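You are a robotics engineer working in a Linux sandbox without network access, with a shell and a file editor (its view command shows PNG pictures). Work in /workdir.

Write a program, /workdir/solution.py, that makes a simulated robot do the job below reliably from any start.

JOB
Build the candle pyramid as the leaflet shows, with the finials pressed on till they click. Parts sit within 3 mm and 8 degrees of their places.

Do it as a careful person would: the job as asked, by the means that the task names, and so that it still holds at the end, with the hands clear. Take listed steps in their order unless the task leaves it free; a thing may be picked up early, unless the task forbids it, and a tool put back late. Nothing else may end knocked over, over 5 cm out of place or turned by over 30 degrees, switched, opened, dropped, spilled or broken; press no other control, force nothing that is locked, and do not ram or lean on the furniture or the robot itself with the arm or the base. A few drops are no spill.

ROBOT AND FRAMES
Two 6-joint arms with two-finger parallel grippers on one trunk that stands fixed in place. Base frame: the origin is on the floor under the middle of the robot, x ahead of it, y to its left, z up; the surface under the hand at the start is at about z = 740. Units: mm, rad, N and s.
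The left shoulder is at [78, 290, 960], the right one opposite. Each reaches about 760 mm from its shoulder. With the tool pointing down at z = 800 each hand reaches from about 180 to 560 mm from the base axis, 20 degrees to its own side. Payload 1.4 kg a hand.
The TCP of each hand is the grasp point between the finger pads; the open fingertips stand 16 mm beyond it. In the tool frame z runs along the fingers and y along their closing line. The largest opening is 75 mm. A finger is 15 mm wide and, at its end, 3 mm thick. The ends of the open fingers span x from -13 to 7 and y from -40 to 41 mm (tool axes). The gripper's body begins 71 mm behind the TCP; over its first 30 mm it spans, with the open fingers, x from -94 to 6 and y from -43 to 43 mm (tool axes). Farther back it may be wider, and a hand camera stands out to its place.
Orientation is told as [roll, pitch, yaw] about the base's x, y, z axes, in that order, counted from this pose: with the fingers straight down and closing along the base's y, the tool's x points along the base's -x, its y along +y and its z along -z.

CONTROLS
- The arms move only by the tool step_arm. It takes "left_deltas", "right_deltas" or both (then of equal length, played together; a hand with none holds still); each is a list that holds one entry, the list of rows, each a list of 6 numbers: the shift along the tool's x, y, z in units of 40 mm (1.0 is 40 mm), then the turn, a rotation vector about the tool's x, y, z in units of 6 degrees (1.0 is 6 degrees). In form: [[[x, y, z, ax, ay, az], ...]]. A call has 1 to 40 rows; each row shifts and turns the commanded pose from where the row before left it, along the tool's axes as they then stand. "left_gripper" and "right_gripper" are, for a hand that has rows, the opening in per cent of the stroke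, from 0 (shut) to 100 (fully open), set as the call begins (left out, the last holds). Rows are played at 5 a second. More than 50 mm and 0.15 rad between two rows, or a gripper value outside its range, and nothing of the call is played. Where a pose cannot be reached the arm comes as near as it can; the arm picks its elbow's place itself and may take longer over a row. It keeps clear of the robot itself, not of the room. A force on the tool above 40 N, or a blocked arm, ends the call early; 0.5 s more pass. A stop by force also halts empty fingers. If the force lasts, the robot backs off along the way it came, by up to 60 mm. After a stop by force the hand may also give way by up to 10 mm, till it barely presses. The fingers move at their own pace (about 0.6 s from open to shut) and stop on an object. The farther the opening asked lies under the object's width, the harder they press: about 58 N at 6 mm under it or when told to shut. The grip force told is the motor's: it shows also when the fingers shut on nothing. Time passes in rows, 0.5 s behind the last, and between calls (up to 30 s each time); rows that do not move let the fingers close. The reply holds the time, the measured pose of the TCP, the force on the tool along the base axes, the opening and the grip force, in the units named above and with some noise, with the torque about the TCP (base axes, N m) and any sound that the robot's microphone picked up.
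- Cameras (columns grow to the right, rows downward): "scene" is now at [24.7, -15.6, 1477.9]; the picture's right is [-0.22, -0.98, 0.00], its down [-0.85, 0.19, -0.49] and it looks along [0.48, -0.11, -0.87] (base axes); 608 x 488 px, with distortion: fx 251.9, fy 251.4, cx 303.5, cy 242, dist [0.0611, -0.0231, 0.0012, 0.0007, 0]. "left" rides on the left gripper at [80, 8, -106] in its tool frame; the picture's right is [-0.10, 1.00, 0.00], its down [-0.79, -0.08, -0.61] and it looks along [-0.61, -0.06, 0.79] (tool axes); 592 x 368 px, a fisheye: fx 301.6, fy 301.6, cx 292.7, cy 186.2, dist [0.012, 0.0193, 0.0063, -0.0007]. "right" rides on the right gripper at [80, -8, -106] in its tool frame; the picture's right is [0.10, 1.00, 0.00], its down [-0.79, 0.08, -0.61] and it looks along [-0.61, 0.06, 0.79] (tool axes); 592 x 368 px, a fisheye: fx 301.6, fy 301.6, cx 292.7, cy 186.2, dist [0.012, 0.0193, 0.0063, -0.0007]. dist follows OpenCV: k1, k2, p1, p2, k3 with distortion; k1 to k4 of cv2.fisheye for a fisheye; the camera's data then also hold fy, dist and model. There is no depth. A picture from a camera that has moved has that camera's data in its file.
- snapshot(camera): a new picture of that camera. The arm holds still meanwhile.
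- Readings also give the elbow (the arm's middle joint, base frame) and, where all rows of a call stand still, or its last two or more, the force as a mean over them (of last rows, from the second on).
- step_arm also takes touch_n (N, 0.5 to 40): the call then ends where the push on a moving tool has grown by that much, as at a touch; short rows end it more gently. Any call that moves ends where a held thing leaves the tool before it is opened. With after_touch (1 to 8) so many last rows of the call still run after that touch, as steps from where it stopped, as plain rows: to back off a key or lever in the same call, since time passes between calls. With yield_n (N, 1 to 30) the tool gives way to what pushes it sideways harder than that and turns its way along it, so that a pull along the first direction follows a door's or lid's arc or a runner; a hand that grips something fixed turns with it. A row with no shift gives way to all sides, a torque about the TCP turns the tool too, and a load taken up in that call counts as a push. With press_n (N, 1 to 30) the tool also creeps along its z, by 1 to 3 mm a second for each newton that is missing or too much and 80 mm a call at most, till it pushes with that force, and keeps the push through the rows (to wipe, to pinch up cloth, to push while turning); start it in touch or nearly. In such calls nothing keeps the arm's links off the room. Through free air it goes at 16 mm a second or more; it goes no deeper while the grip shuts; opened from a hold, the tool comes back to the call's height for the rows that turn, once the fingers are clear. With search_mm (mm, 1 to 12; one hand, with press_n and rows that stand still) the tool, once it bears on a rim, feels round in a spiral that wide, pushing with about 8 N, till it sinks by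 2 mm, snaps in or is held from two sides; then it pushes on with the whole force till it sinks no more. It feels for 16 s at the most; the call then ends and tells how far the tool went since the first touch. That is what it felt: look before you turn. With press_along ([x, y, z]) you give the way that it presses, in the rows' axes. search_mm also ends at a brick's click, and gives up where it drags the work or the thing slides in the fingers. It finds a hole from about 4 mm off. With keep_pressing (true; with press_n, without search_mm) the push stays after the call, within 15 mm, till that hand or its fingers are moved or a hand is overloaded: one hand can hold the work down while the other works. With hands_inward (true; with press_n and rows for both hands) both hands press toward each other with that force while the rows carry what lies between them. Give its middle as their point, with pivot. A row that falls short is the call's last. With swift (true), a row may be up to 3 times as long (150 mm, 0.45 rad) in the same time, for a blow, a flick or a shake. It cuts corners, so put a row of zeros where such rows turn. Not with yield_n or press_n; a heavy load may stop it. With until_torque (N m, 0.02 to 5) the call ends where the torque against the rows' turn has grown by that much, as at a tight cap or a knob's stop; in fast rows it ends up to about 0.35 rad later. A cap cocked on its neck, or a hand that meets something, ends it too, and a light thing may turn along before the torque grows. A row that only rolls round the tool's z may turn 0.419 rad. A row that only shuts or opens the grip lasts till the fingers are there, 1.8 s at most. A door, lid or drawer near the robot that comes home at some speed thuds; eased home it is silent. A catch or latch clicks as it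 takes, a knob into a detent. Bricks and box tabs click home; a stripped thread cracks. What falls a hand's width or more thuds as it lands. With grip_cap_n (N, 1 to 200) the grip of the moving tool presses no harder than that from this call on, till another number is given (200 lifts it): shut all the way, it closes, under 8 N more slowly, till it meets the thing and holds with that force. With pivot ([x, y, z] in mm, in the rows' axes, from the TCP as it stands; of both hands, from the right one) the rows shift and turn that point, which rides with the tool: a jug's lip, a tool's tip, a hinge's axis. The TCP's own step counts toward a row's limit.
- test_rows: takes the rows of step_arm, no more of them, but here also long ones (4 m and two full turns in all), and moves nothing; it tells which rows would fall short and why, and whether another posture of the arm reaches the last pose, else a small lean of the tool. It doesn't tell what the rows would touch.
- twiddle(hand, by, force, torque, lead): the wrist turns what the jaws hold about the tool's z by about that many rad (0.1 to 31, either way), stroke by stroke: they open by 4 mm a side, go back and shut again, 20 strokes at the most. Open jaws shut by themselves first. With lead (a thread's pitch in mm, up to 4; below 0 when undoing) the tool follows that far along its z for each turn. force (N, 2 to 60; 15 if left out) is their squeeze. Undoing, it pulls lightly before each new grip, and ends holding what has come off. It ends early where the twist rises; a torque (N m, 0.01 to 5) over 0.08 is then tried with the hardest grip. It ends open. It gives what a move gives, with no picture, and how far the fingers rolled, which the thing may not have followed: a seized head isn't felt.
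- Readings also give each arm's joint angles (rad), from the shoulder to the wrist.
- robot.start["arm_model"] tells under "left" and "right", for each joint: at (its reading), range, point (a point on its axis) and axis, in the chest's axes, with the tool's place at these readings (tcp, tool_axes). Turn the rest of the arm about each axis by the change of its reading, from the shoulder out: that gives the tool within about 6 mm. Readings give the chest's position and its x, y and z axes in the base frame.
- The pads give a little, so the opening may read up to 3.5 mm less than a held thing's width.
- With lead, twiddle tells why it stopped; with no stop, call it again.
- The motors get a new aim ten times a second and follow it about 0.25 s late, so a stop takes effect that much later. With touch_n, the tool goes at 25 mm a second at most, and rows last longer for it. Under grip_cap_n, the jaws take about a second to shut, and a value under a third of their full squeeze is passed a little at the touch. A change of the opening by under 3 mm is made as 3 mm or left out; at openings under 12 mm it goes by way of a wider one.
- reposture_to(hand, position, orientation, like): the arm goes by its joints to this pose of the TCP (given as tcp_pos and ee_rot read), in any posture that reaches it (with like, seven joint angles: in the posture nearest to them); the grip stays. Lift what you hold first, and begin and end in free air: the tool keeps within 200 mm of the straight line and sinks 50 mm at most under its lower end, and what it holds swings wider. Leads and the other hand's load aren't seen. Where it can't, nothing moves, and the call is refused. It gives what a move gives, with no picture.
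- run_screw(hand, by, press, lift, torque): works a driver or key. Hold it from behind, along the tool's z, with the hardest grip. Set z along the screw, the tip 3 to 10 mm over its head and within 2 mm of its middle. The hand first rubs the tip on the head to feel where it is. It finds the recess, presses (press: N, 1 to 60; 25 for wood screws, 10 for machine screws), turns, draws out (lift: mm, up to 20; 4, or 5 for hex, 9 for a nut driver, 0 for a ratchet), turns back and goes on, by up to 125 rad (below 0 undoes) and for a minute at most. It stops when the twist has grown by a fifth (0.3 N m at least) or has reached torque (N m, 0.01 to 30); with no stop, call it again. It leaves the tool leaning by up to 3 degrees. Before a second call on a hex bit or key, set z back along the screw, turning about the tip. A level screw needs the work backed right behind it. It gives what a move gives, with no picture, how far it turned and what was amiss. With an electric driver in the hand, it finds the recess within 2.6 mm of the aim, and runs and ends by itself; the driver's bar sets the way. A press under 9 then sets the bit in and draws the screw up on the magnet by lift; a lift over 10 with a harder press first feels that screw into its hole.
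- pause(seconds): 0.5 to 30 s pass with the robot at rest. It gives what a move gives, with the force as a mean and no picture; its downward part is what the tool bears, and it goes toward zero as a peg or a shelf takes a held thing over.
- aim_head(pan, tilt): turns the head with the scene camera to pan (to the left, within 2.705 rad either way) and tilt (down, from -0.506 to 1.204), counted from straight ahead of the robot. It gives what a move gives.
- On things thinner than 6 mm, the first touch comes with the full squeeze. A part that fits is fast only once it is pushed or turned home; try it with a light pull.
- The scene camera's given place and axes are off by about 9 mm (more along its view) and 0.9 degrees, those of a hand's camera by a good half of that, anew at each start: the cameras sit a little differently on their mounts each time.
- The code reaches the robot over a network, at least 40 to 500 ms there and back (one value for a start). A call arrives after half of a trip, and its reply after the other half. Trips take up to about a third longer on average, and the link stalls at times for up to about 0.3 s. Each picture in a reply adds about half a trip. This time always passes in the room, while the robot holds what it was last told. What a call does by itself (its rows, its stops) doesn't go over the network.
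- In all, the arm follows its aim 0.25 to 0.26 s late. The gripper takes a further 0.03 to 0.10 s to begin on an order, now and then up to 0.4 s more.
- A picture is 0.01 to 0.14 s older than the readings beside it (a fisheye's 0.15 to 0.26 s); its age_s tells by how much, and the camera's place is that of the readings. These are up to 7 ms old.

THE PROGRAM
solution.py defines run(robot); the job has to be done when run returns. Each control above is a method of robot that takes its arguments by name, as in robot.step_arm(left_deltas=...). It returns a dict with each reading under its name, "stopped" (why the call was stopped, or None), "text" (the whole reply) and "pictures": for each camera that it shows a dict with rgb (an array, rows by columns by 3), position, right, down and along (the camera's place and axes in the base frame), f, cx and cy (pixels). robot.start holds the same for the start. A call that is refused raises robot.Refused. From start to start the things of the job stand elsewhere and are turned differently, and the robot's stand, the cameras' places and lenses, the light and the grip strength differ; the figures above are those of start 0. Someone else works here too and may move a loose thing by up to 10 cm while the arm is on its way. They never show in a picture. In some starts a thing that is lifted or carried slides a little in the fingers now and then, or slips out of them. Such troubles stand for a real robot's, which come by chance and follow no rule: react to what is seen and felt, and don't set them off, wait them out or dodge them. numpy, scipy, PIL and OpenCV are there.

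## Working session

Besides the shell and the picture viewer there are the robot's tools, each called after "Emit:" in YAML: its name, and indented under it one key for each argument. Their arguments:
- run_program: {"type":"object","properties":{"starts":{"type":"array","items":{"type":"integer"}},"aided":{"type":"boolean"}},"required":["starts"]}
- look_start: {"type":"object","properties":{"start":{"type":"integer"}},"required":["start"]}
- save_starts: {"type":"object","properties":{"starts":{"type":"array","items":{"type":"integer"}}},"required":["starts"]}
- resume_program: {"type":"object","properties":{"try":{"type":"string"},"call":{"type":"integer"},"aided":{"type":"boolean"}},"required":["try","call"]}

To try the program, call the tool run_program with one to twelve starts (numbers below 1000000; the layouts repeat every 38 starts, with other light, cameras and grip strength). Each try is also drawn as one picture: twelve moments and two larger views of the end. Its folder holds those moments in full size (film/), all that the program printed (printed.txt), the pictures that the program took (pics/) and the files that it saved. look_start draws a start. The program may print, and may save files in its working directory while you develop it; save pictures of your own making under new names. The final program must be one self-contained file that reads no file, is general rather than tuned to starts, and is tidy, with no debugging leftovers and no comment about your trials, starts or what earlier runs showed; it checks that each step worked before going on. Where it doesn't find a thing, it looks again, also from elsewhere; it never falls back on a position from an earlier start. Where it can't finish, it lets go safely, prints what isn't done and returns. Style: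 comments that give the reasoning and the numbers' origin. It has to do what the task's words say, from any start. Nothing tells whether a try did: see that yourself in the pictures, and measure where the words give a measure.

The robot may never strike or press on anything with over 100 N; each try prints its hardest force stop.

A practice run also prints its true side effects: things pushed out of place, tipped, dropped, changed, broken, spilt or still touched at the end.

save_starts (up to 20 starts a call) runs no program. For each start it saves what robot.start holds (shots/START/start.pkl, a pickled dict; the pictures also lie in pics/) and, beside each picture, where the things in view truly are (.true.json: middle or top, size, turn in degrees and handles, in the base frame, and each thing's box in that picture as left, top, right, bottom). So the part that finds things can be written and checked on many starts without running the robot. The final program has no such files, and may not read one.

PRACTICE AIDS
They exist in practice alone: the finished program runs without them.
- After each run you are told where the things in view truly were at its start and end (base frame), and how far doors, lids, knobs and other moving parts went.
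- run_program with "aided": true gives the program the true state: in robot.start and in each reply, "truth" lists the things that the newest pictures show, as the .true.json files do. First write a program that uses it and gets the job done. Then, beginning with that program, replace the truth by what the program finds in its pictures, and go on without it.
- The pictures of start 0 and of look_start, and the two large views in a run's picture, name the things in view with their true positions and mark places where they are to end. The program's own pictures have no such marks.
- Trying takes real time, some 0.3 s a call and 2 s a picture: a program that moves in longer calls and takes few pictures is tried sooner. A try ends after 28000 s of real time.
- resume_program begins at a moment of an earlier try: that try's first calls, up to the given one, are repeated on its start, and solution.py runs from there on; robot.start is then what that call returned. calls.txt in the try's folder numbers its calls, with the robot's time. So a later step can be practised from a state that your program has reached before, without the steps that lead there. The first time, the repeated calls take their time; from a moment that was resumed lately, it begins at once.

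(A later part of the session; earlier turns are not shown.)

View /workdir/tmp/a.png

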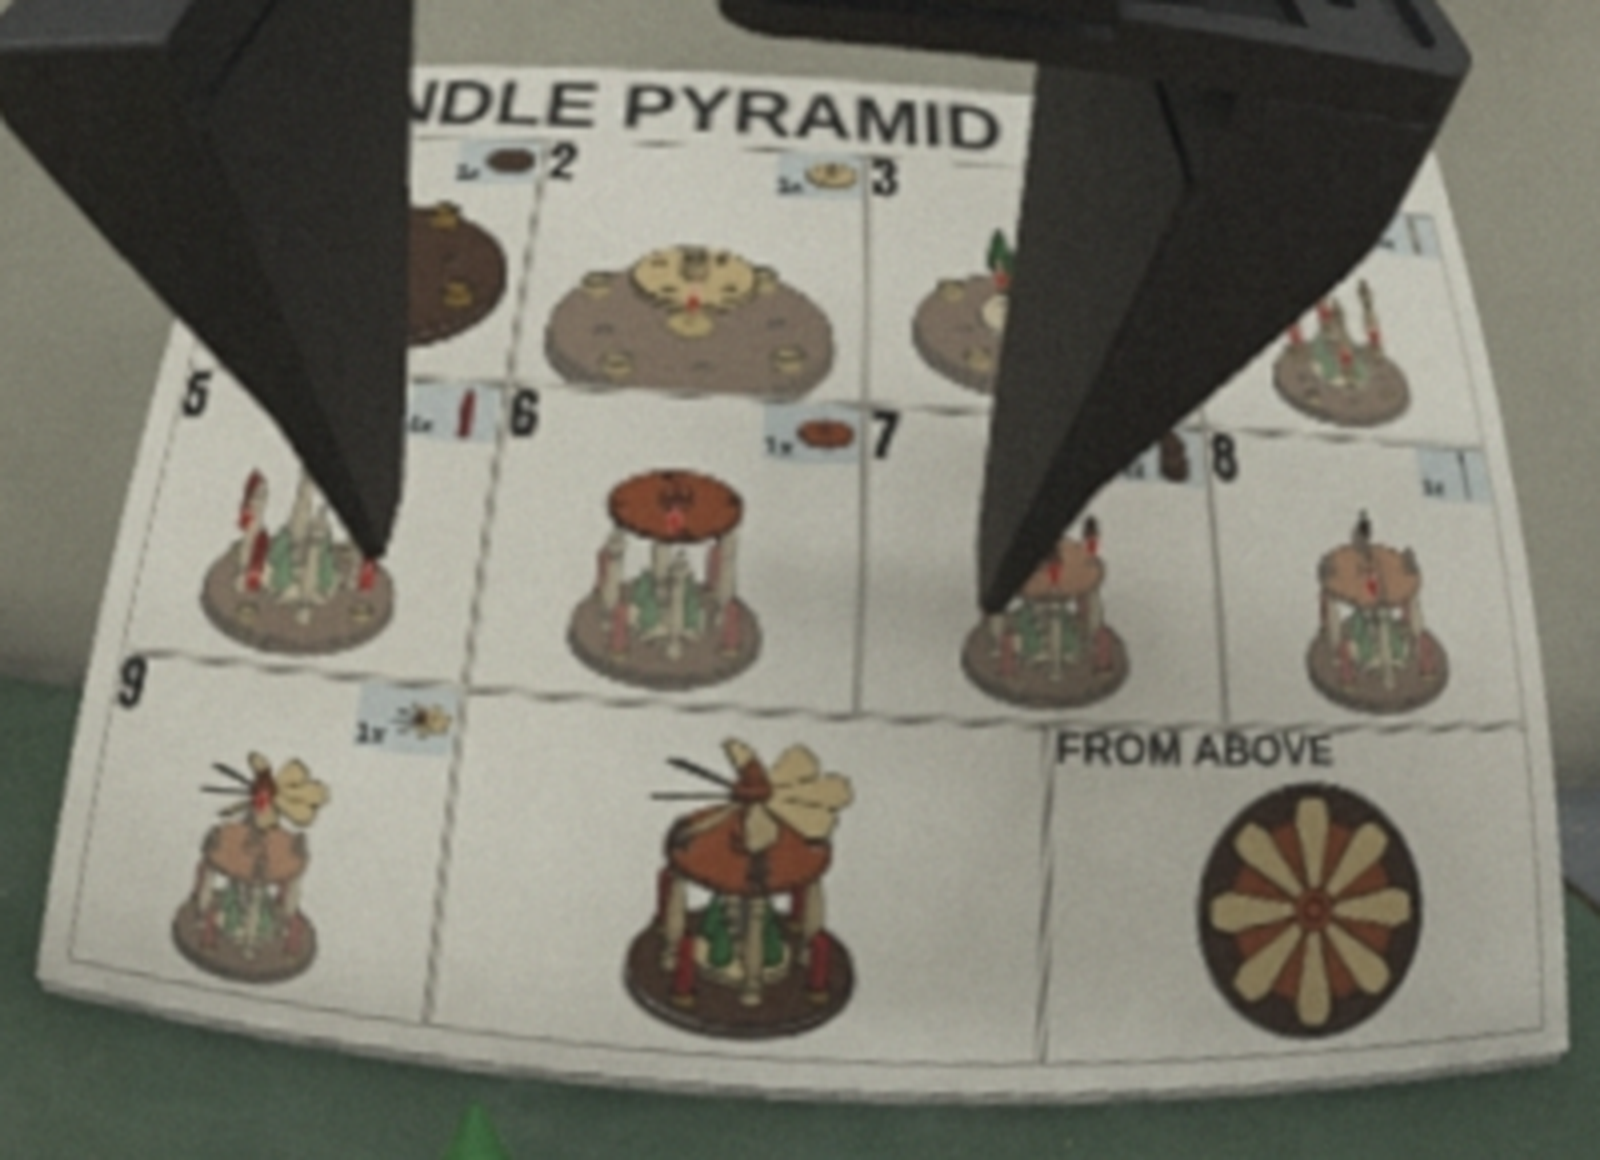

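```bash
cd /workdir; cat > kin.py <<'E'
import numpy as np, pickle, time, cv2
from scipy.spatial.transform import Rotation as Rot
np.set_printoptions(precision=2,suppress=True,linewidth=170)
R0=np.diag([-1.,1,-1])
SIDE={'left':1,'right':-1}
def rx(a): c,s=np.cos(a),np.sin(a); return np.array([[1,0,0],[0,c,-s],[0,s,c]])
def ry(a): c,s=np.cos(a),np.sin(a); return np.array([[c,0,s],[0,1,0],[-s,0,c]])
def rz(a): c,s=np.cos(a),np.sin(a); return np.array([[c,-s,0],[s,c,0],[0,0,1]])
L1,L2,DL=264.,np.hypot(60,245),np.arctan2(60,245)
TOOL=np.array([44.,0,166.4])
LO=np.array([-2.5,-1.535,DL,-1.535,-1.535,-2.059]);HI=np.array([2.5,2.059,3.05,1.535,1.535,2.059])
def fk(h,q):
    ph=q[1]+q[2]+q[3]; e=q[1]+q[2]-DL
    r=20+L1*np.sin(q[1])+L2*np.sin(e)+74*np.sin(ph); z=960+L1*np.cos(q[1])+L2*np.cos(e)+74*np.cos(ph)
    R=rz(q[0])@ry(ph)@rx(q[4])@rz(q[5])
    return np.array([60+r*np.cos(q[0]),300*SIDE[h]+r*np.sin(q[0]),z])+R@TOOL,R
def ik(h,p,R,margin=0.):
    W=p-R@TOOL-[60,300*SIDE[h],960]
    a=np.arctan2(W[1],W[0]); M=rz(-a)@R
    b5=-np.arcsin(np.clip(M[1,2],-1,1)); ph=np.arctan2(M[0,2],M[2,2])%(2*np.pi); b6=np.arctan2(M[1,0],M[1,1])
    r=np.hypot(W[0],W[1])-20-74*np.sin(ph); z=W[2]-74*np.cos(ph)
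    c=(r*r+z*z-L1*L1-L2*L2)/(2*L1*L2)
    if abs(c)>1: return None
    e=np.arccos(c); q2=np.arctan2(r,z)-np.arctan2(L2*np.sin(e),L1+L2*c)
    q=np.array([a,q2,e+DL,ph-q2-e-DL,b5,b6])
    return q if np.all(q>LO+margin) and np.all(q<HI-margin) else None
def joints(r,h):
    q=r[h+'_joint angles']; s=-SIDE[h]
    return np.array([s*q[0],q[1],q[3],q[4],s*(q[5]-np.pi/2),s*q[6]])
def pose(r,h):
    return np.array(r[h+'_tcp_pos']), Rot.from_euler('xyz',r[h+'_ee_rot']).as_matrix()@R0
def att(head,pitch,roll=0):
    return rz(np.radians(head))@ry(-np.radians(pitch))@R0@rz(np.radians(roll))
def jac(h,q):
    p,R=fk(h,q);J=np.zeros((6,6))
    for i in range(6):
        d=np.zeros(6);d[i]=1e-6;p2,R2=fk(h,q+d)
        J[:3,i]=(p2-p)/1e-6;J[3:,i]=Rot.from_matrix(R2@R.T).as_rotvec()/1e-6
    return J
E
cat > xlib.py <<'E'
def rows_of(poses):
    out=[]
    for (p,R),(p2,R2) in zip(poses,poses[1:]):
        out.append([float(v) for v in (*(R.T@(p2-p)/40),*(np.degrees(Rot.from_matrix(R.T@R2).as_rotvec())/6))])
    return out
def line(p,R,p2,R2,mm,deg):
    rv=Rot.from_matrix(R.T@R2).as_rotvec()
    n=int(max(1,np.ceil(np.linalg.norm(p2-p)/mm),np.ceil(np.degrees(np.linalg.norm(rv))/deg)))
    return [(p+(p2-p)*i/n,R@Rot.from_rotvec(rv*i/n).as_matrix()) for i in range(1,n+1)]
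KNOWN=('time_s','left_','right_','chest','head pan','right joints','left joints')
def extra(r): return ' / '.join(l for l in r['text'].split('\n') if not l.startswith(KNOWN))
class X:
    def __init__(s,robot):
        s.robot=robot; s.r=robot.start
        s.cmd={h:pose(s.r,h) for h in('left','right')}
        s.log=[('start',{},robot.start,dict(s.cmd))]; s.quiet=False
    def call(s,name,**k):
        r=getattr(s.robot,name)(**k); s.log.append((name,k,r,dict(s.cmd)))
        if 'time_s' in r: s.r=r
        return r
    def play(s,h,poses,grip=None,tag='',**k):
        for p,R in poses:
            if ik(h,p,R) is None: print('UNREACH',h,p,tag); return None
        rw=rows_of([s.cmd[h]]+poses); s.cmd[h]=poses[-1]
        if grip is not None: k[h+'_gripper']=grip
        for i in range(0,len(rw),40):
            r=s.call('step_arm',**{h+'_deltas':[rw[i:i+40]]},**k)
            if extra(r): print('   ',extra(r))
        if not s.quiet: s.show(tag,h,r)
        return r
    def go(s,h,p,e=(0,0),mm=20,deg=5,**k):
        return s.play(h,line(*s.cmd[h],np.array(p,float),att(*e) if len(np.shape(e))==1 else e,mm,deg),tag='go %s'%np.array(p,float),**k)
    def goq(s,h,q2,**k):
        q=ik(h,*s.cmd[h]); n=1
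        while True:
            poses=[fk(h,q+(q2-q)*i/n) for i in range(n+1)]
            rw=np.array(rows_of(poses))
            if np.linalg.norm(rw[:,:3],axis=1).max()<.7 and np.linalg.norm(rw[:,3:],axis=1).max()<1.1: break
            n+=1
        return s.play(h,poses[1:],tag='goq %s'%poses[-1][0],**k)
    def goj(s,h,p,e=(0,0),**k):
        q2=ik(h,np.array(p,float),att(*e) if len(np.shape(e))==1 else e,.02)
        if q2 is None: print('UNREACH',h,p,e); return None
        return s.goq(h,q2,**k)
    def show(s,t,h,r):
        print(len(s.log)-1,h[0],t,'->',r[h+'_tcp_pos'],np.degrees(r[h+'_ee_rot']).round(1),r[h+'_wrist_force'],r[h+'_opening'],r[h+'_finger_force'],r['stopped'] or '')
    def snap(s,c):
        return s.call('snapshot',camera=c)
    def save(s): pickle.dump(s.log,open('log.pkl','wb'))
def run(robot):
    x=X(robot)
    try: main(x)
    finally: x.save()
E
cat > exp.py <<'E'
def main(x):
    go,snap,goj=x.go,x.snap,x.goj
    rng=np.random.default_rng(0)
    B=np.array([t for t in x.r['truth'] if 'base' in t['name']][0]['centre'])
    park={'left':([300,420,1000],(20,20)),'right':([300,-420,1000],(-20,20))}
    x.quiet=True
    for h in park: goj(h,*park[h])
    snap('scene')
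    for h in('right','left'):
        n=0
        while n<24:
            p=B+[rng.uniform(-260,0),rng.uniform(-200,200),0]; p[2]=rng.uniform(950,1000) if h=='left' else rng.uniform(955,1000)
            R=att(rng.uniform(-90,90),rng.uniform(-20,30))@rx(np.radians(rng.uniform(-25,25)))
            q=ik(h,p,R,.1)
            if q is None: continue
            c=p+R@[80,0,-106]; v=R.T@(B-c); v/=np.linalg.norm(v)
            if v@np.array([-.35,0,.937])<np.cos(np.radians(12)): continue
            if (p+R@[-94,0,-71])[2]<950: continue
            x.goq(h,q); x.call('pause',seconds=.5); snap(h); n+=1
        goj(h,*park[h])
E
cat kin.py xlib.py exp.py > solution.py
```

```text
(no output)
```

Emit:
run_program:
  starts: [8,10,21]
  aided: true

```text
start 8: the program ran to its end; ended at 224 s after 149 calls; force stops 0; side effects: none; picture: runs/006_start8/film.png
truly, at the start (base frame, mm): pyramid base middle [545.0, 10.0, 755.0], turned -90.0 degrees; maple turntable middle [481.0, -190.0, 753.0], turned -85.0 degrees; cherry crown middle [634.0, -235.0, 752.0], turned -109.0 degrees; fan shaft middle [358.0, -134.0, 825.0], turned -90.0 degrees; vane wheel middle [622.0, 227.0, 763.0], turned -95.0 degrees; maple pillar middle [408.0, 320.0, 822.0], turned -93.0 degrees; turned tree middle [307.0, -22.0, 767.0], turned 74.0 degrees; red candle middle [354.0, 322.0, 780.0], turned -93.0 degrees; maple pillar middle [406.0, 272.0, 822.0], turned -93.0 degrees; turned tree middle [417.0, -101.0, 767.0], turned 111.0 degrees; red candle middle [352.0, 275.0, 780.0], turned -93.0 degrees; maple pillar middle [403.0, 224.0, 822.0], turned -93.0 degrees; turned tree middle [321.0, -89.0, 767.0], turned -30.0 degrees; red candle middle [349.0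, 227.0, 780.0], turned -93.0 degrees; maple pillar middle [401.0, 176.0, 822.0], turned -93.0 degrees; turned tree middle [371.0, -307.0, 767.0], turned -177.0 degrees
truly, at the end (base frame, mm): pyramid base middle [545.0, 10.0, 755.0], turned -90.0 degrees; maple turntable middle [481.0, -190.0, 753.0], turned -85.0 degrees; cherry crown middle [634.0, -235.0, 752.0], turned -109.0 degrees; fan shaft middle [358.0, -134.0, 825.0], turned -90.0 degrees; vane wheel middle [622.0, 227.0, 763.0], turned -95.0 degrees; maple pillar middle [408.0, 320.0, 822.0], turned -93.0 degrees; turned tree middle [307.0, -22.0, 767.0], turned 74.0 degrees; red candle middle [354.0, 322.0, 780.0], turned -93.0 degrees; maple pillar middle [406.0, 272.0, 822.0], turned -93.0 degrees; turned tree middle [417.0, -101.0, 767.0], turned 111.0 degrees; red candle middle [352.0, 275.0, 780.0], turned -93.0 degrees; maple pillar middle [403.0, 224.0, 822.0], turned -93.0 degrees; turned tree middle [321.0, -89.0, 767.0], turned -30.0 degrees; red candle middle [349.0, 227.0, 780.0], turned -93.0 degrees; maple pillar middle [401.0, 176.0, 822.0], turned -93.0 degrees; turned tree middle [371.0, -307.0, 767.0], turned -177.0 degrees

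start 10: the program ran to its end; ended at 209 s after 149 calls; force stops 0; side effects: none; picture: runs/006_start10/film.png
truly, at the start (base frame, mm): pyramid base middle [445.0, 10.0, 755.0], turned -90.0 degrees; maple turntable middle [366.0, -201.0, 753.0], turned -82.0 degrees; cherry crown middle [518.0, -202.0, 752.0], turned -105.0 degrees; fan shaft middle [258.0, -134.0, 825.0], turned -90.0 degrees; vane wheel middle [480.0, 217.0, 763.0], turned -175.0 degrees; maple pillar middle [312.0, 277.0, 822.0], turned -90.0 degrees; turned tree middle [203.0, 185.0, 767.0], turned -162.0 degrees; red candle middle [258.0, 277.0, 780.0], turned -90.0 degrees; maple pillar middle [312.0, 229.0, 822.0], turned -90.0 degrees; turned tree middle [201.0, -294.0, 767.0], turned 13.0 degrees; red candle middle [258.0, 229.0, 780.0], turned -90.0 degrees; maple pillar middle [312.0, 181.0, 822.0], turned -90.0 degrees; turned tree middle [320.0, 10.0, 767.0], turned -176.0 degrees; red candle middle [258.0, 181.0, 780.0], turned -90.0 degrees; maple pillar middle [312.0, 133.0, 822.0], turned -90.0 degrees; turned tree middle [299.0, -118.0, 767.0], turned -137.0 degrees
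truly, at the end (base frame, mm): pyramid base middle [445.0, 10.0, 755.0], turned -90.0 degrees; maple turntable middle [366.0, -201.0, 753.0], turned -82.0 degrees; cherry crown middle [518.0, -202.0, 752.0], turned -105.0 degrees; fan shaft middle [258.0, -134.0, 825.0], turned -90.0 degrees; vane wheel middle [480.0, 217.0, 763.0], turned -175.0 degrees; maple pillar middle [312.0, 277.0, 822.0], turned -90.0 degrees; turned tree middle [203.0, 185.0, 767.0], turned -162.0 degrees; red candle middle [258.0, 277.0, 780.0], turned -90.0 degrees; maple pillar middle [312.0, 229.0, 822.0], turned -90.0 degrees; turned tree middle [201.0, -294.0, 767.0], turned 13.0 degrees; red candle middle [258.0, 229.0, 780.0], turned -90.0 degrees; maple pillar middle [312.0, 181.0, 822.0], turned -90.0 degrees; turned tree middle [320.0, 10.0, 767.0], turned -176.0 degrees; red candle middle [258.0, 181.0, 780.0], turned -90.0 degrees; maple pillar middle [312.0, 133.0, 822.0], turned -90.0 degrees; turned tree middle [299.0, -118.0, 767.0], turned -137.0 degrees

start 21: the program ran to its end; ended at 186 s after 149 calls; force stops 0; side effects: none; picture: runs/006_start21/film.png
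truly, at the start (base frame, mm): pyramid base middle [545.0, 10.0, 755.0], turned -90.0 degrees; maple turntable middle [426.0, -302.0, 753.0], turned 81.0 degrees; cherry crown middle [608.0, -229.0, 752.0], turned 27.0 degrees; fan shaft middle [358.0, -134.0, 825.0], turned -90.0 degrees; vane wheel middle [553.0, 230.0, 763.0], turned -94.0 degrees; maple pillar middle [420.0, 291.0, 822.0], turned -96.0 degrees; turned tree middle [314.0, -187.0, 767.0], turned -165.0 degrees; red candle middle [367.0, 296.0, 780.0], turned -96.0 degrees; maple pillar middle [416.0, 243.0, 822.0], turned -96.0 degrees; turned tree middle [301.0, 84.0, 767.0], turned 19.0 degrees; red candle middle [362.0, 248.0, 780.0], turned -96.0 degrees; maple pillar middle [411.0, 195.0, 822.0], turned -96.0 degrees; turned tree middle [413.0, 44.0, 767.0], turned -81.0 degrees; red candle middle [357.0, 201.0, 780.0], turned -96.0 degrees; maple pillar middle [406.0, 148.0, 822.0], turned -96.0 degrees; turned tree middle [416.0, -22.0, 767.0], turned 14.0 degrees
truly, at the end (base frame, mm): pyramid base middle [545.0, 10.0, 755.0], turned -90.0 degrees; maple turntable middle [426.0, -302.0, 753.0], turned 81.0 degrees; cherry crown middle [608.0, -229.0, 752.0], turned 27.0 degrees; fan shaft middle [358.0, -134.0, 825.0], turned -90.0 degrees; vane wheel middle [553.0, 230.0, 763.0], turned -94.0 degrees; maple pillar middle [420.0, 291.0, 822.0], turned -96.0 degrees; turned tree middle [314.0, -187.0, 767.0], turned -165.0 degrees; red candle middle [367.0, 296.0, 780.0], turned -96.0 degrees; maple pillar middle [416.0, 243.0, 822.0], turned -96.0 degrees; turned tree middle [301.0, 84.0, 767.0], turned 19.0 degrees; red candle middle [362.0, 248.0, 780.0], turned -96.0 degrees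; maple pillar middle [411.0, 195.0, 822.0], turned -96.0 degrees; turned tree middle [413.0, 44.0, 767.0], turned -81.0 degrees; red candle middle [357.0, 201.0, 780.0], turned -96.0 degrees; maple pillar middle [406.0, 148.0, 822.0], turned -96.0 degrees; turned tree middle [416.0, -22.0, 767.0], turned 14.0 degrees
```

```bash
cd /workdir; ls runs; python3 -c "
from PIL import Image
import glob
f=sorted(glob.glob('runs/*_start8/pics/*t.png'))[2::4]
W=Image.new('RGB',(592*3,368*4))
for i,x in enumerate(f[:12]): W.paste(Image.open(x).rotate(180),(i%3*592,i//3*368))
W.save('tmp/a.png')
"; pip list 2>/dev/null | head -40; which gcc g++ cc; free -g
```

```text
002_start1
004_start1
005_start1
006_start10
006_start21
006_start8
               total        used        free      shared  buff/cache   available
Mem:               3           0           3           0           0           3
Swap:              0           0           0which: no gcc in (/usr/local/sbin:/usr/local/bin:/usr/sbin:/usr/bin:/sbin:/bin)
which: no g++ in (/usr/local/sbin:/usr/local/bin:/usr/sbin:/usr/bin:/sbin:/bin)
which: no cc in (/usr/local/sbin:/usr/local/bin:/usr/sbin:/usr/bin:/sbin:/bin)
```

View /workdir/tmp/a.png

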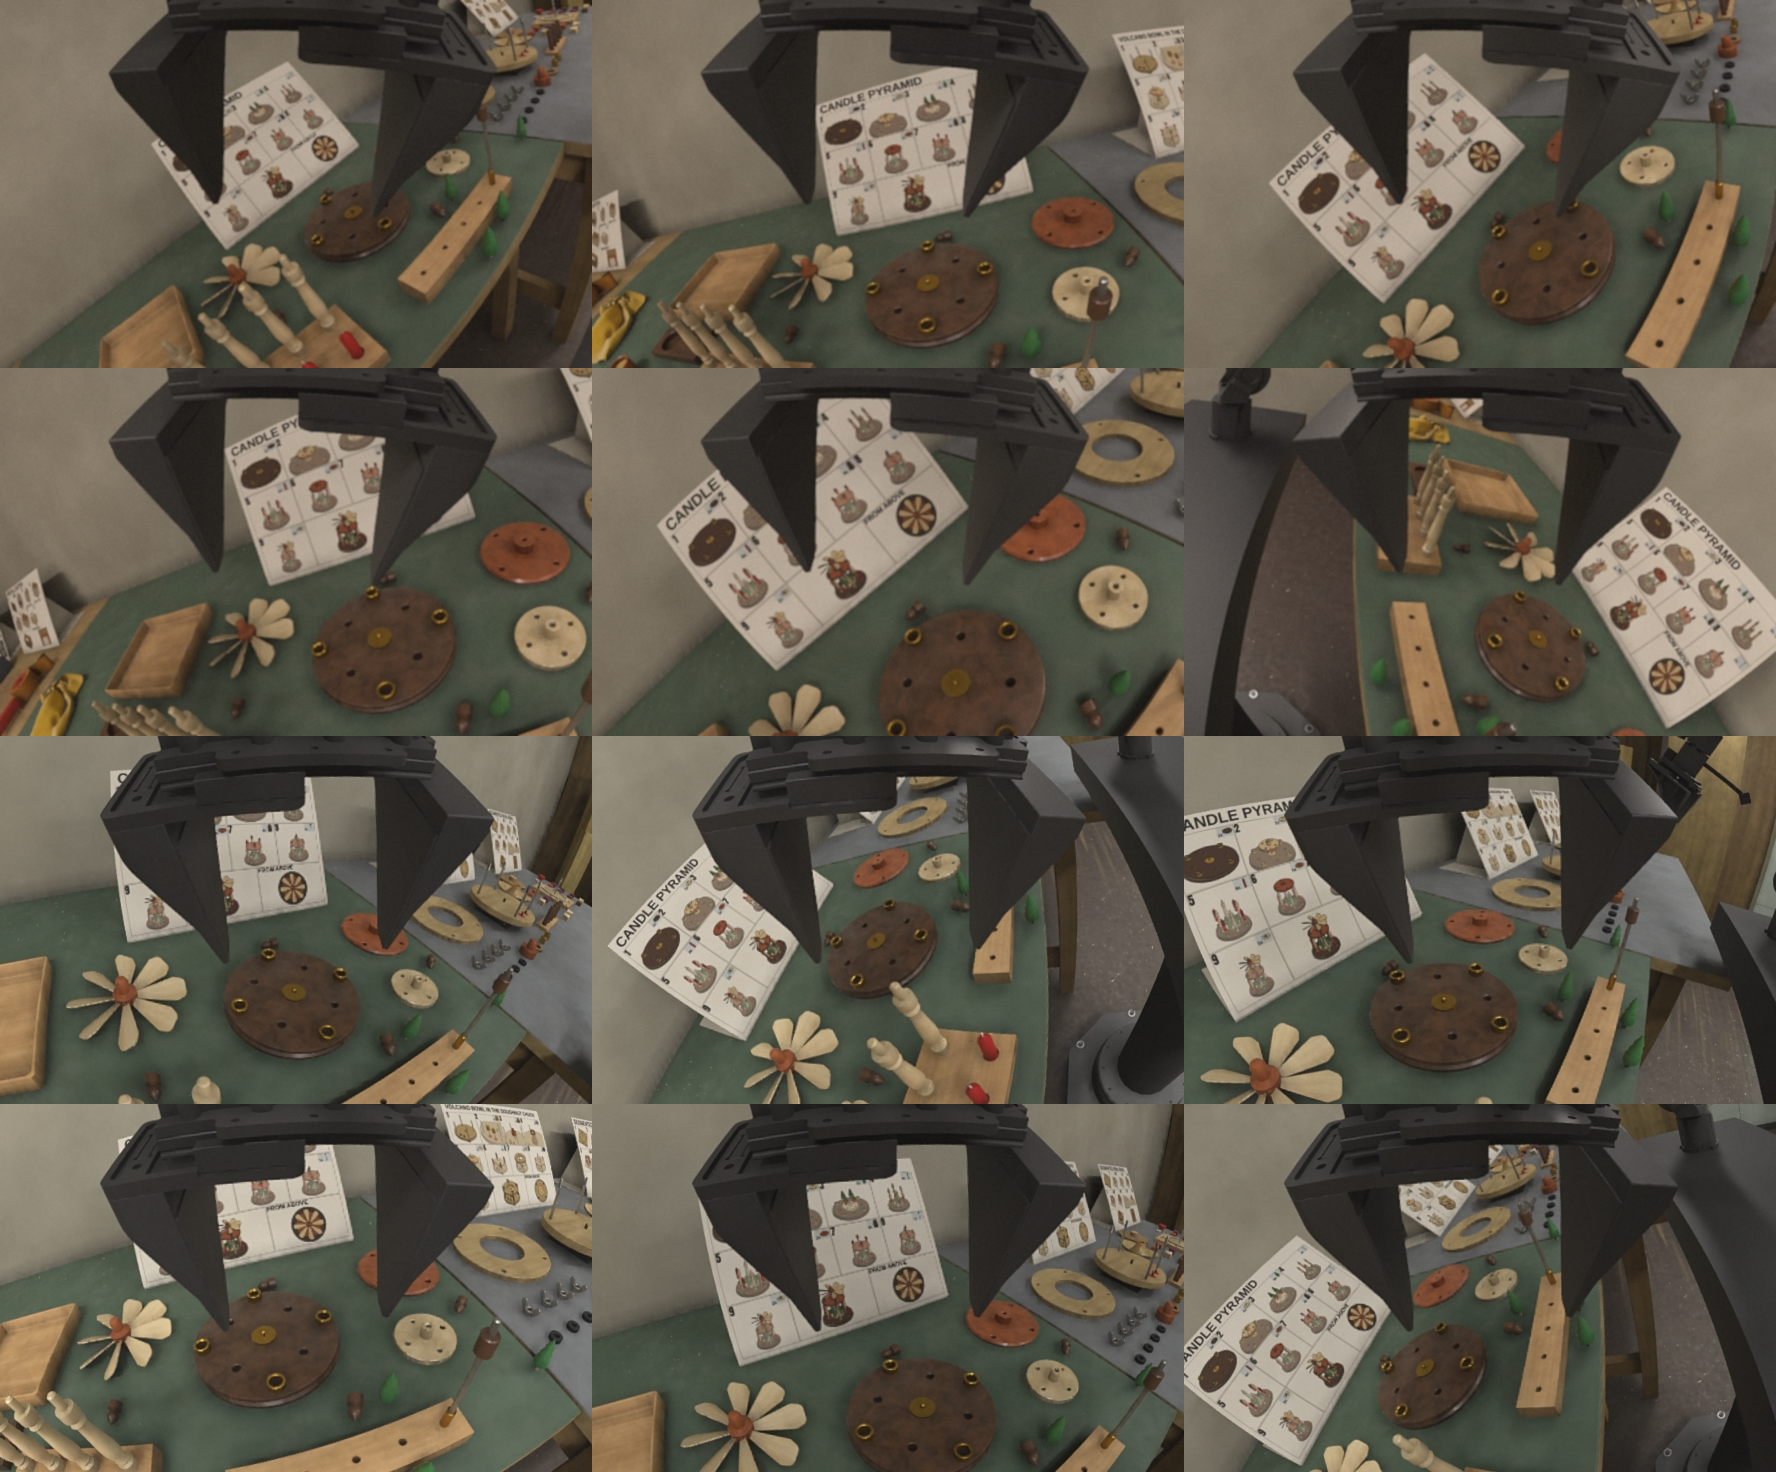

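```bash
cd /workdir; cat > cam.py <<'E'
class Cam:
    def __init__(s,pic):
        s.rgb=pic['rgb']; s.f=np.array([pic['f'],pic.get('fy',pic['f'])]); s.c=np.array([pic['cx'],pic['cy']]); s.k=np.array(pic['dist']); s.fish=pic['model']=='fisheye'
        s.p=np.array(pic['position'],float); U,_,V=np.linalg.svd(np.array([pic['right'],pic['down'],pic['along']]).T); s.R=U@V
    def pix(s,X):
        k=s.k
        if s.fish:
            r=np.hypot(X[...,0],X[...,1])+1e-12; t=np.arctan2(r,X[...,2]); u=t*t
            return X[...,:2]*(t*(1+u*(k[0]+u*(k[1]+u*(k[2]+u*k[3]))))/r)[...,None]*s.f+s.c
        x,y=X[...,0]/X[...,2],X[...,1]/X[...,2]; u=x*x+y*y; g=1+u*(k[0]+u*(k[1]+u*k[4]))
        return np.stack([x*g+2*k[2]*x*y+k[3]*(u+2*x*x),y*g+k[2]*(u+2*y*y)+2*k[3]*x*y],-1)*s.f+s.c
    def proj(s,P): return s.pix((P-s.p)@s.R)
    def ray_c(s,uv):
        uv=np.asarray(uv,float); d=(uv-s.c)/s.f; m=d.copy()
        for _ in range(12):
            if s.fish:
                t=np.linalg.norm(m,axis=-1,keepdims=True)+1e-12; X=np.concatenate([m/t*np.sin(t),np.cos(t)],-1)
            else: X=np.concatenate([m,np.ones_like(m[...,:1])],-1)
            m=m+(uv-s.pix(X))/s.f
        return X/np.linalg.norm(X,axis=-1,keepdims=True)
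    def ray(s,uv): return s.ray_c(uv)@s.R.T
    def at_z(s,uv,z):
        d=s.ray(uv); return s.p+d*((z-s.p[2])/d[...,2])[...,None]
    def ortho(s,x0,x1,y0,y1,z,res=1.):
        xs=np.arange(x1,x0,-res);ys=np.arange(y1,y0,-res)
        P=np.stack(np.broadcast_arrays(xs[:,None],ys[None],z),-1).astype(float)
        uv=s.proj(P).astype(np.float32)
        return cv2.remap(s.rgb,uv,None,cv2.INTER_CUBIC),uv
E
cat > dev.py <<'E'
exec(open('/workdir/kin.py').read()); exec(open('/workdir/cam.py').read())
import glob,sys,json
from PIL import Image
def load(run):
    log=pickle.load(open(glob.glob(f'/workdir/runs/{run}/log.pkl')[0],'rb')); out=[]; last=None
    for i,(n,k,r,cmd) in enumerate(log):
        if 'time_s' in r: last=r
        if n=='snapshot':
            h=k['camera']; c=Cam(r['pictures'][h]); c.h=h; c.r=last; c.cmd=cmd; c.i=i; c.truth=r.get('truth')
            if h!='scene': c.q=ik(h,*pose(last,h),-.2)
            out.append(c)
    return log,out
def sheet(ims,name,cols=3):
    h=max(i.shape[0] for i in ims);w=max(i.shape[1] for i in ims); W=np.zeros((h*((len(ims)+cols-1)//cols),w*cols,3),np.uint8)
    for i,m in enumerate(ims):
        if m.ndim==2: m=np.dstack([m]*3)
        W[i//cols*h:i//cols*h+m.shape[0],i%cols*w:i%cols*w+m.shape[1]]=m
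    Image.fromarray(W).save(f'/workdir/tmp/{name}.png')
E
cat > a1.py <<'E'
from dev import *
log,cs=load('006_start8')
for c in cs[1:4]+cs[25:27]:
    p,R=pose(c.r,c.h); print(c.h,c.q-joints(c.r,c.h),fk(c.h,joints(c.r,c.h))[0]-p,R.T@(c.p-p),(R.T@c.R).ravel().round(4).tolist())
ims=[]
for c in cs[0:1]+cs[1::4][:11]:
    o,_=c.ortho(345,745,-290,310,760); cv2.circle(o,(300,200),95,(255,255,0),1); ims.append(o)
sheet(ims,'a')
E
python3 a1.py
```

```text
right [-0. -0. -0. -0. -0.  0.] [-0.07 -0.12 -0.52] [  80.23   -8.39 -106.46] [0.0977, -0.7874, -0.6086, 0.9952, 0.0773, 0.0598, -0.0, -0.6115, 0.7912]
right [ 0. -0.  0. -0. -0.  0.] [ 0.42 -0.16 -0.32] [  80.44   -8.25 -106.35] [0.0979, -0.7878, -0.608, 0.9952, 0.0783, 0.0588, 0.0013, -0.6109, 0.7917]
right [ 0. -0.  0. -0.  0.  0.] [-0.07 -0.2  -0.49] [  80.18   -8.44 -106.19] [0.0968, -0.7883, -0.6077, 0.9953, 0.077, 0.0586, 0.0006, -0.6105, 0.792]
left [-0.  0. -0.  0. -0.  0.] [ 0.2  -0.1   0.24] [  79.63    8.21 -104.47] [-0.0979, -0.7873, -0.6088, 0.9952, -0.0773, -0.0601, 0.0002, -0.6118, 0.791]
left [-0. -0.  0. -0.  0.  0.] [0.16 0.06 0.24] [  79.27    8.15 -104.66] [-0.0966, -0.7882, -0.6078, 0.9953, -0.0763, -0.0592, 0.0003, -0.6107, 0.7918]
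```

View /workdir/tmp/a.png

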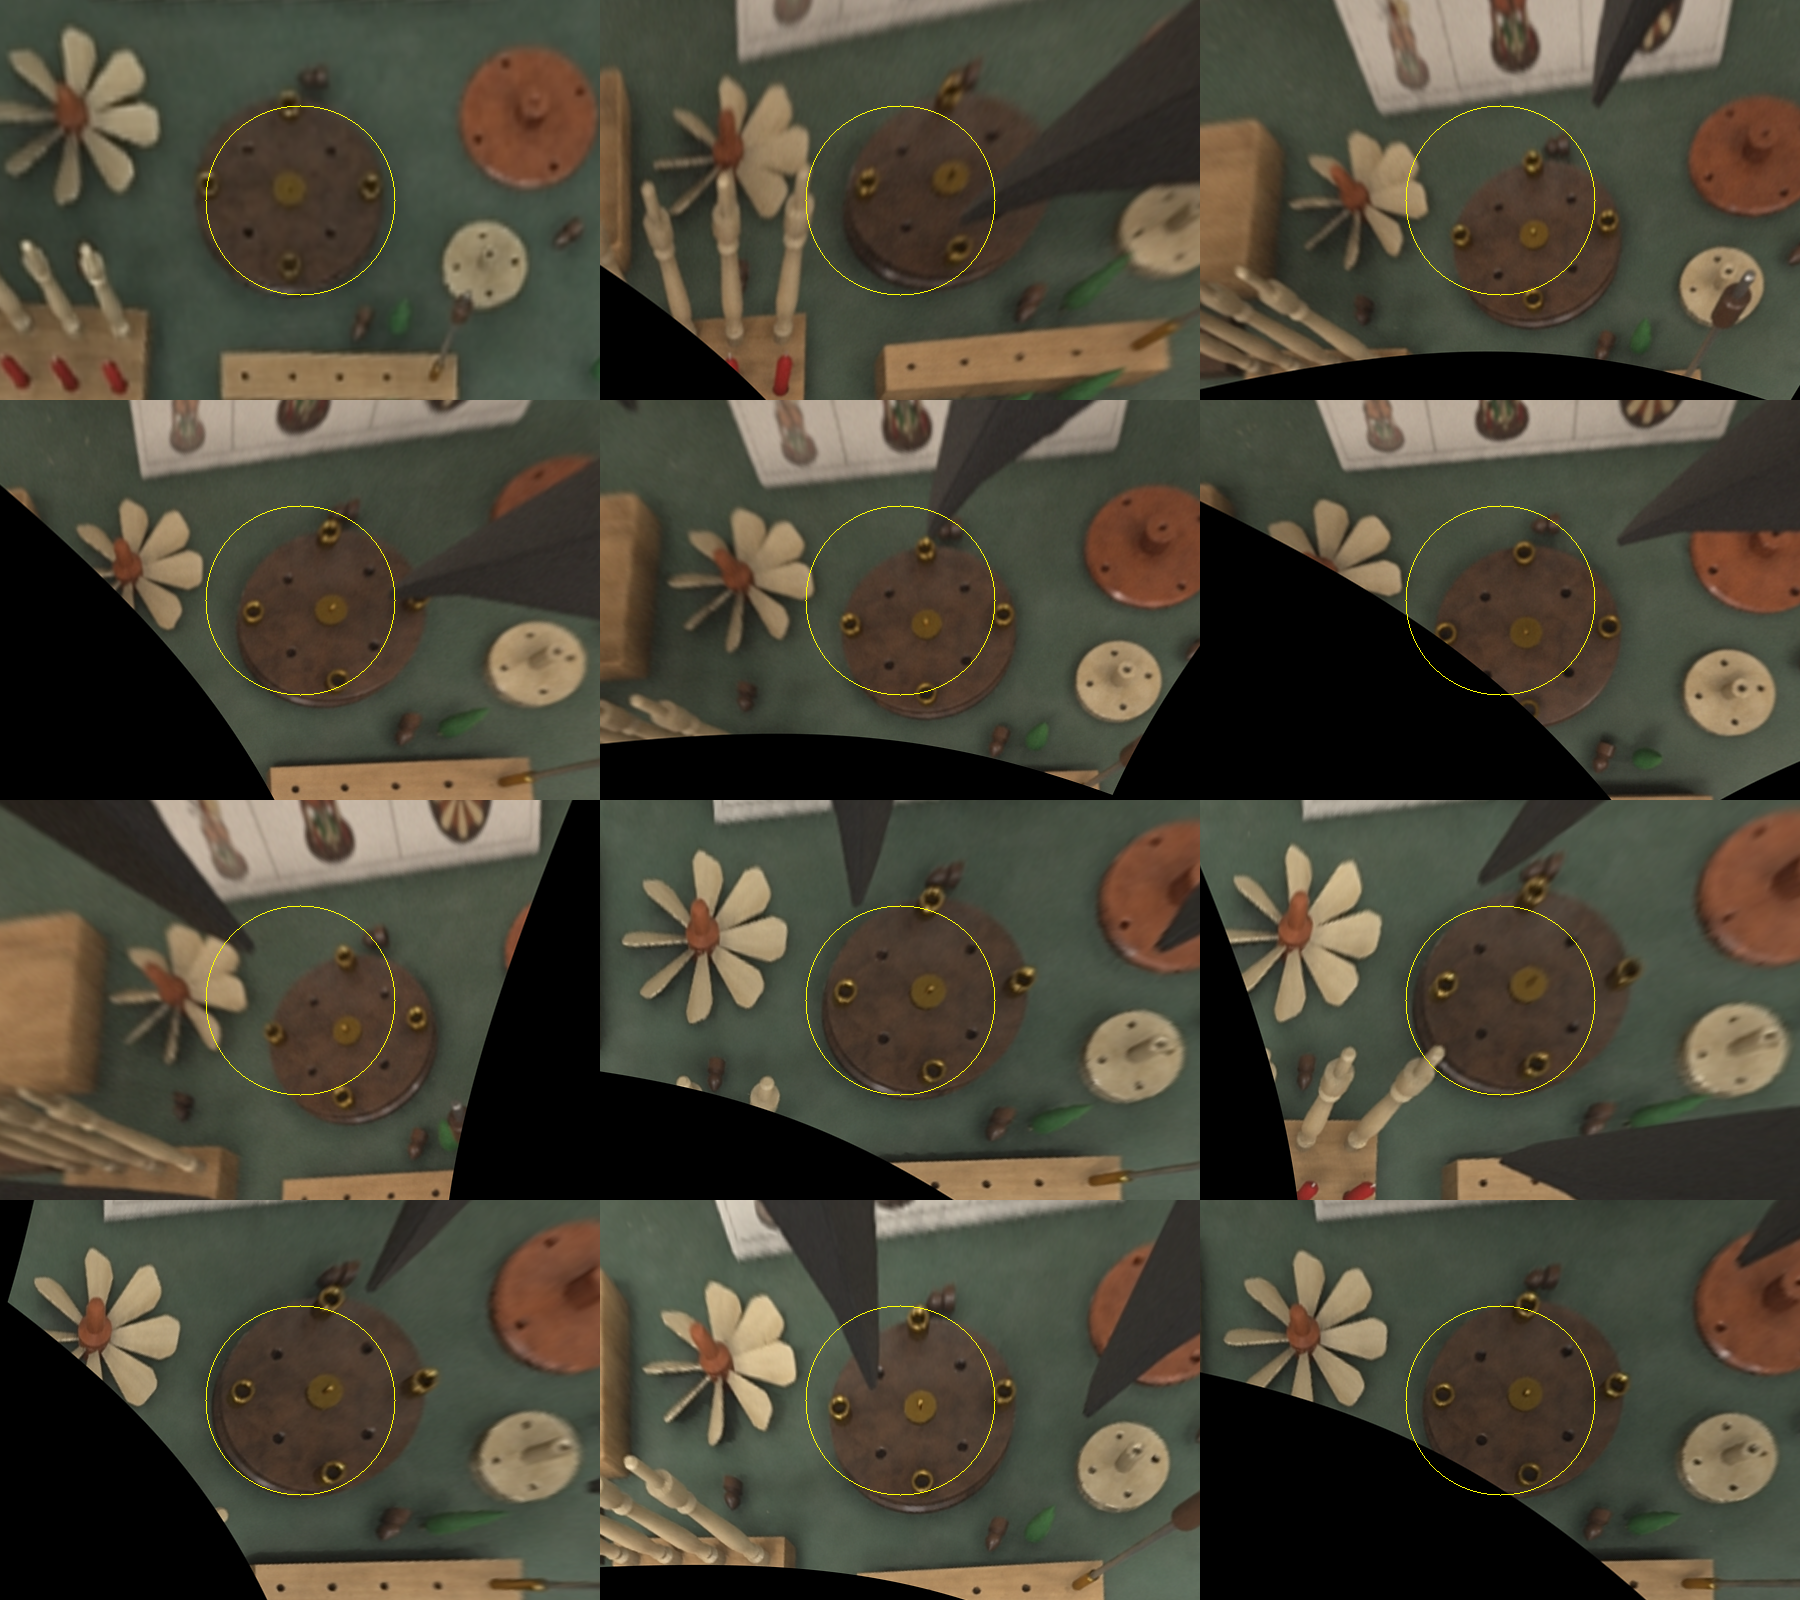

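```bash
cd /workdir; cat > a2.py <<'E'
from dev import *
from scipy.optimize import least_squares
from scipy import ndimage as ni
def marks(truth):
    T={t['name'].split()[-1]:t for t in truth}; L=[]
    def ring(n,R,a0,z,r):
        for k in range(4):
            a=np.radians(T[n]['yaw']+a0+90*k); L.append([T[n]['centre'][0]+R*np.cos(a),T[n]['centre'][1]+R*np.sin(a),z,r])
    ring('base',58,45,760,4);ring('crown',58,45,750,4);ring('turntable',30,0,748,3)
    a=np.radians(T['shaft']['yaw']+180)
    for k in range(1,5): L.append([T['shaft']['centre'][0]+48*k*np.cos(a),T['shaft']['centre'][1]+48*k*np.sin(a),764,3])
    return np.array(L),np.array(T['base']['centre'][:2]+[763])
def blobs(c,B):
    x0,x1,y0,y1=B[0]-300,B[0]+250,B[1]-450,B[1]+200
    o,uv=c.ortho(x0,x1,y0,y1,755,.5); o=o.astype(np.float32)
    g=np.log(o[...,0]+8); d=cv2.GaussianBlur(g,(0,0),9)-cv2.GaussianBlur(g,(0,0),5)
    pk=(d==ni.maximum_filter(d,15))&(d>.07)&(ni.minimum_filter(o[...,0],25)>0)
    out=[]
    for i,j in zip(*np.nonzero(pk)):
        if min(i,j)<14 or i>d.shape[0]-15 or j>d.shape[1]-15: continue
        H=np.array([[d[i+3,j]+d[i-3,j]-2*d[i,j],(d[i+3,j+3]+d[i-3,j-3]-d[i+3,j-3]-d[i-3,j+3])/4],[0,d[i,j+3]+d[i,j-3]-2*d[i,j]]]);H[1,0]=H[0,1]
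        e=np.linalg.eigvalsh(H)
        if e[1]/e[0]<.35: continue
        di=(d[i+1,j]-d[i-1,j])/2/(2*d[i,j]-d[i+1,j]-d[i-1,j]);dj=(d[i,j+1]-d[i,j-1])/2/(2*d[i,j]-d[i,j+1]-d[i,j-1])
        out.append([x1-(i+di)*.5,y1-(j+dj)*.5,755])
    y=cv2.GaussianBlur(np.log(o[...,1]+8)-np.log(o[...,2]+8)-np.maximum(0,np.log(o[...,1]+8)-np.log(o[...,0]+8))*3,(0,0),18)
    i,j=np.unravel_index(y.argmax(),y.shape)
    return c.proj(np.array(out)),c.proj(np.array([x1-i*.5,y1-j*.5,755]))
res={}
for run in('006_start8','006_start10','006_start21'):
    log,cs=load(run); L,B=marks(log[0][2]['truth']); obs=[]
    for c in cs[1:]:
        b,w=blobs(c,B); p0,Rr=c.p.copy(),c.R.copy(); tcp=pose(c.r,c.h)[0]
        def setp(v):
            D=Rot.from_rotvec(v[:3]).as_matrix(); c.R=D@Rr; c.p=tcp+D@(p0-tcp)+v[3:]
        def f(v,P,uv):
            setp(v); return np.r_[(c.proj(P)-uv).ravel(),v[:3]/.05,v[3:]/6]
        v=least_squares(f,np.zeros(6),args=(B[None],w[None])).x
        for g,n in((7,4),(8,16),(5,16),(3,16)):
            setp(v);D=np.linalg.norm(c.proj(L[:n,:3])[:,None]-b,axis=2); ok=np.nonzero(D.min(1)<g)[0]; m=b[D.argmin(1)[ok]]
            v=least_squares(f,v,args=(np.r_[L[ok,:3],B[None]],np.r_[m,w[None]]),loss='soft_l1').x
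        setp(v); e=c.proj(L[ok,:3])-m
        if run=='006_start8': print(c.h,len(ok),'%.2f'%e.std(),np.degrees(v[:3]),v[3:],c.q)
        if len(ok)>=9 and e.std()<1: obs.append(dict(h=c.h,q=c.q,qc=ik(c.h,*c.cmd[c.h]),ok=ok,m=m,v=v,i=c.i))
    res[run]=(L,obs)
pickle.dump(res,open('tmp/obs.pkl','wb'))
E
time python3 a2.py
```

```text
right 9 0.35 [ 6.05 -2.73 -1.58] [-19.84  27.43   2.51] [1.15 0.72 0.83 1.34 0.5  1.82]
right 14 0.46 [ 4.57 -5.85 -1.12] [-13.08  17.04  13.74] [0.68 0.18 1.73 0.85 0.16 1.85]
right 13 0.53 [ 5.43 -4.11 -1.9 ] [-12.55  21.21   8.93] [0.82 0.13 1.68 1.06 0.3  0.87]
right 12 0.51 [ 4.92 -4.56 -1.57] [-13.16  21.24   9.98] [0.8  0.18 1.63 1.04 0.17 1.11]
right 10 0.34 [ 4.82 -5.52 -0.85] [-13.44  11.77  10.35] [0.65 0.19 1.62 0.86 0.04 0.69]
right 13 0.59 [ 4.91 -4.2  -2.05] [-11.87  20.28   6.24] [0.81 0.26 1.51 1.15 0.25 0.18]
right 12 0.60 [ 5.18 -4.2  -1.38] [-14.19  18.07  13.92] [ 0.77 -0.2   1.99  0.91  0.29  0.17]
right 6 0.35 [ 4.99 -3.97 -1.72] [2.1  9.36 6.56] [ 0.58  0.62  1.04  1.13  0.21 -0.3 ]
right 13 0.60 [ 5.3  -4.59 -1.39] [-13.44  18.74  11.42] [0.81 0.62 1.08 1.06 0.3  1.65]
right 9 0.17 [ 2.45 -5.32 -1.83] [1.14 7.13 3.67] [ 0.35  0.63  1.11  1.23 -0.33  0.84]
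right 13 0.38 [ 5.76 -3.93 -1.03] [-18.17  22.95   6.6 ] [0.98 0.56 1.17 1.11 0.52 1.53]
right 7 0.19 [ 4.27 -4.57 -1.14] [-9.45 15.68  9.08] [0.72 0.44 1.32 0.99 0.15 0.12]
right 12 0.36 [ 3.83 -5.76 -0.89] [-12.45  10.2    8.66] [ 0.56  0.49  1.22  1.01 -0.19  0.68]
right 14 0.59 [ 1.7  -5.55 -1.49] [-3.92  7.22  7.03] [ 0.3   0.47  1.33  1.2  -0.32  0.11]
right 12 0.50 [ 5.84 -3.48 -1.65] [-17.4   24.59   6.73] [1.03 0.36 1.45 1.05 0.42 1.44]
right 10 0.35 [ 2.59 -4.54 -1.25] [-0.65 12.31 13.56] [ 0.48  0.38  1.38  1.1   0.04 -0.36]
right 9 0.29 [ 3.72 -5.99 -1.06] [ 7.77 11.33  2.32] [ 0.47  0.91  0.52  1.37 -0.07  1.17]
right 14 0.63 [ 5.01 -4.4  -1.84] [-12.49  20.98   5.94] [0.82 0.31 1.49 1.12 0.25 0.81]
right 9 0.36 [ 1.84 -4.38 -1.56] [ 9.59 12.2   3.25] [ 0.44  0.66  0.95  1.4  -0.19 -0.37]
right 13 0.56 [ 5.57 -3.46 -2.01] [-15.79  23.32   3.02] [0.99 0.33 1.52 1.17 0.38 0.68]
right 8 0.36 [ 5.7  -3.3  -1.57] [-10.12  14.35  13.53] [ 0.84  0.12  1.68  1.06  0.26 -0.42]
right 9 0.32 [ 2.44 -6.3  -0.83] [-5.33  3.51 10.46] [ 0.29  0.18  1.67  0.89 -0.21 -0.02]
right 10 0.39 [ 4.36 -5.61 -1.07] [-10.61  11.04   9.66] [0.57 0.47 1.2  1.07 0.07 0.53]
right 7 0.54 [ 5.13 -3.15 -1.97] [-0.38  6.43 14.72] [ 0.67  0.42  1.36  0.94  0.04 -0.77]
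left 13 0.32 [ 3.63 -0.27 -0.92] [ 1.31  9.1  -0.45] [-0.39  0.27  1.48  1.01  0.24 -0.04]
left 14 0.46 [ 3.7  -1.25 -1.31] [ 5.57 10.79 -1.38] [-0.82  0.04  1.91  0.77 -0.16  0.2 ]
left 12 0.54 [ 3.73 -0.24 -1.71] [1.02 3.17 4.73] [-0.54  0.73  0.9   1.21 -0.17  0.14]
left 13 0.64 [ 4.36 -1.7  -1.17] [ 1.85 11.   -4.23] [-0.85  0.31  1.55  0.91 -0.23 -0.74]
left 9 0.33 [ 3.47 -0.63 -1.2 ] [ 0.04  5.07 -1.15] [-0.49 -0.18  2.05  0.8  -0.11  0.7 ]
left 13 0.45 [ 3.84 -0.82 -1.19] [ 1.98 12.22 -1.19] [-0.55  0.25  1.63  0.92  0.01 -0.51]
left 11 0.34 [ 3.4   0.07 -0.78] [-1.16  7.   -0.19] [-0.28  0.37  1.42  0.93  0.22 -0.21]
left 10 0.41 [ 4.34 -0.77 -0.21] [-1.96  9.58 -3.95] [-0.62 -0.19  2.19  0.55 -0.13 -0.76]
left 16 0.56 [ 3.22 -0.24 -1.16] [ 1.49  6.08 -0.21] [-0.32  0.29  1.57  0.91  0.39  0.52]
left 13 0.73 [ 3.7  -1.13 -2.  ] [4.1  6.22 4.13] [-0.84  0.59  1.14  1.21 -0.37  0.06]
left 13 0.82 [ 4.31 -1.03 -1.99] [ 1.64 14.01 -0.76] [-0.91  0.48  1.37  1.16 -0.39 -1.63]
left 9 0.55 [ 3.51  1.13 -0.88] [ 5.89 12.61 -1.28] [-0.59  0.77  0.77  1.22  0.06 -1.48]
left 12 0.45 [ 4.08 -1.18 -1.53] [ 3.04 10.8  -1.72] [-0.8   0.63  1.08  1.21 -0.16 -0.64]
left 12 0.51 [ 3.56 -0.24 -1.25] [1.15 5.09 1.42] [-0.54  0.22  1.76  0.74 -0.13  0.54]
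left 15 0.45 [ 3.53 -0.58 -1.49] [ 2.51  6.67 -1.43] [-0.46  0.12  1.74  0.94  0.2   0.45]
left 14 0.40 [ 3.04  0.02 -1.36] [-0.45  5.76  0.78] [-0.31  0.21  1.62  0.92  0.19  0.31]
left 10 0.37 [ 3.5  -0.3  -0.92] [ 0.12  7.08 -0.01] [-0.44  0.48  1.16  1.08  0.07 -0.06]
left 12 0.40 [ 3.81 -0.75 -1.45] [1.84 5.75 2.34] [-0.63  0.61  1.1   1.13 -0.09 -0.05]
left 10 0.48 [ 3.61 -0.57 -1.64] [ 3.21 10.78 -0.82] [-0.62 -0.21  2.12  0.77 -0.13 -0.11]
left 11 0.73 [ 4.32 -1.3  -1.28] [ 1.11 13.92 -0.52] [-0.93  0.1   1.84  0.87 -0.44 -1.5 ]
left 11 0.40 [ 3.75 -1.2  -1.32] [ 5.01  9.26 -0.79] [-0.8  -0.26  2.16  0.71 -0.18  0.48]
left 12 0.43 [ 3.74 -0.62 -1.47] [-1.04  6.33 -1.35] [-0.4   0.59  1.11  1.23  0.25 -0.54]
left 11 0.77 [ 3.42 -0.27 -1.6 ] [2.81 6.62 2.71] [-0.58  0.58  1.17  1.19 -0.2   0.17]
left 13 0.45 [ 3.65 -0.62 -1.7 ] [ 2.34 10.   -2.02] [-0.51  0.13  1.64  1.05  0.11 -0.12]
real	0m33.725s
user	0m30.475s
sys	0m3.412s
```

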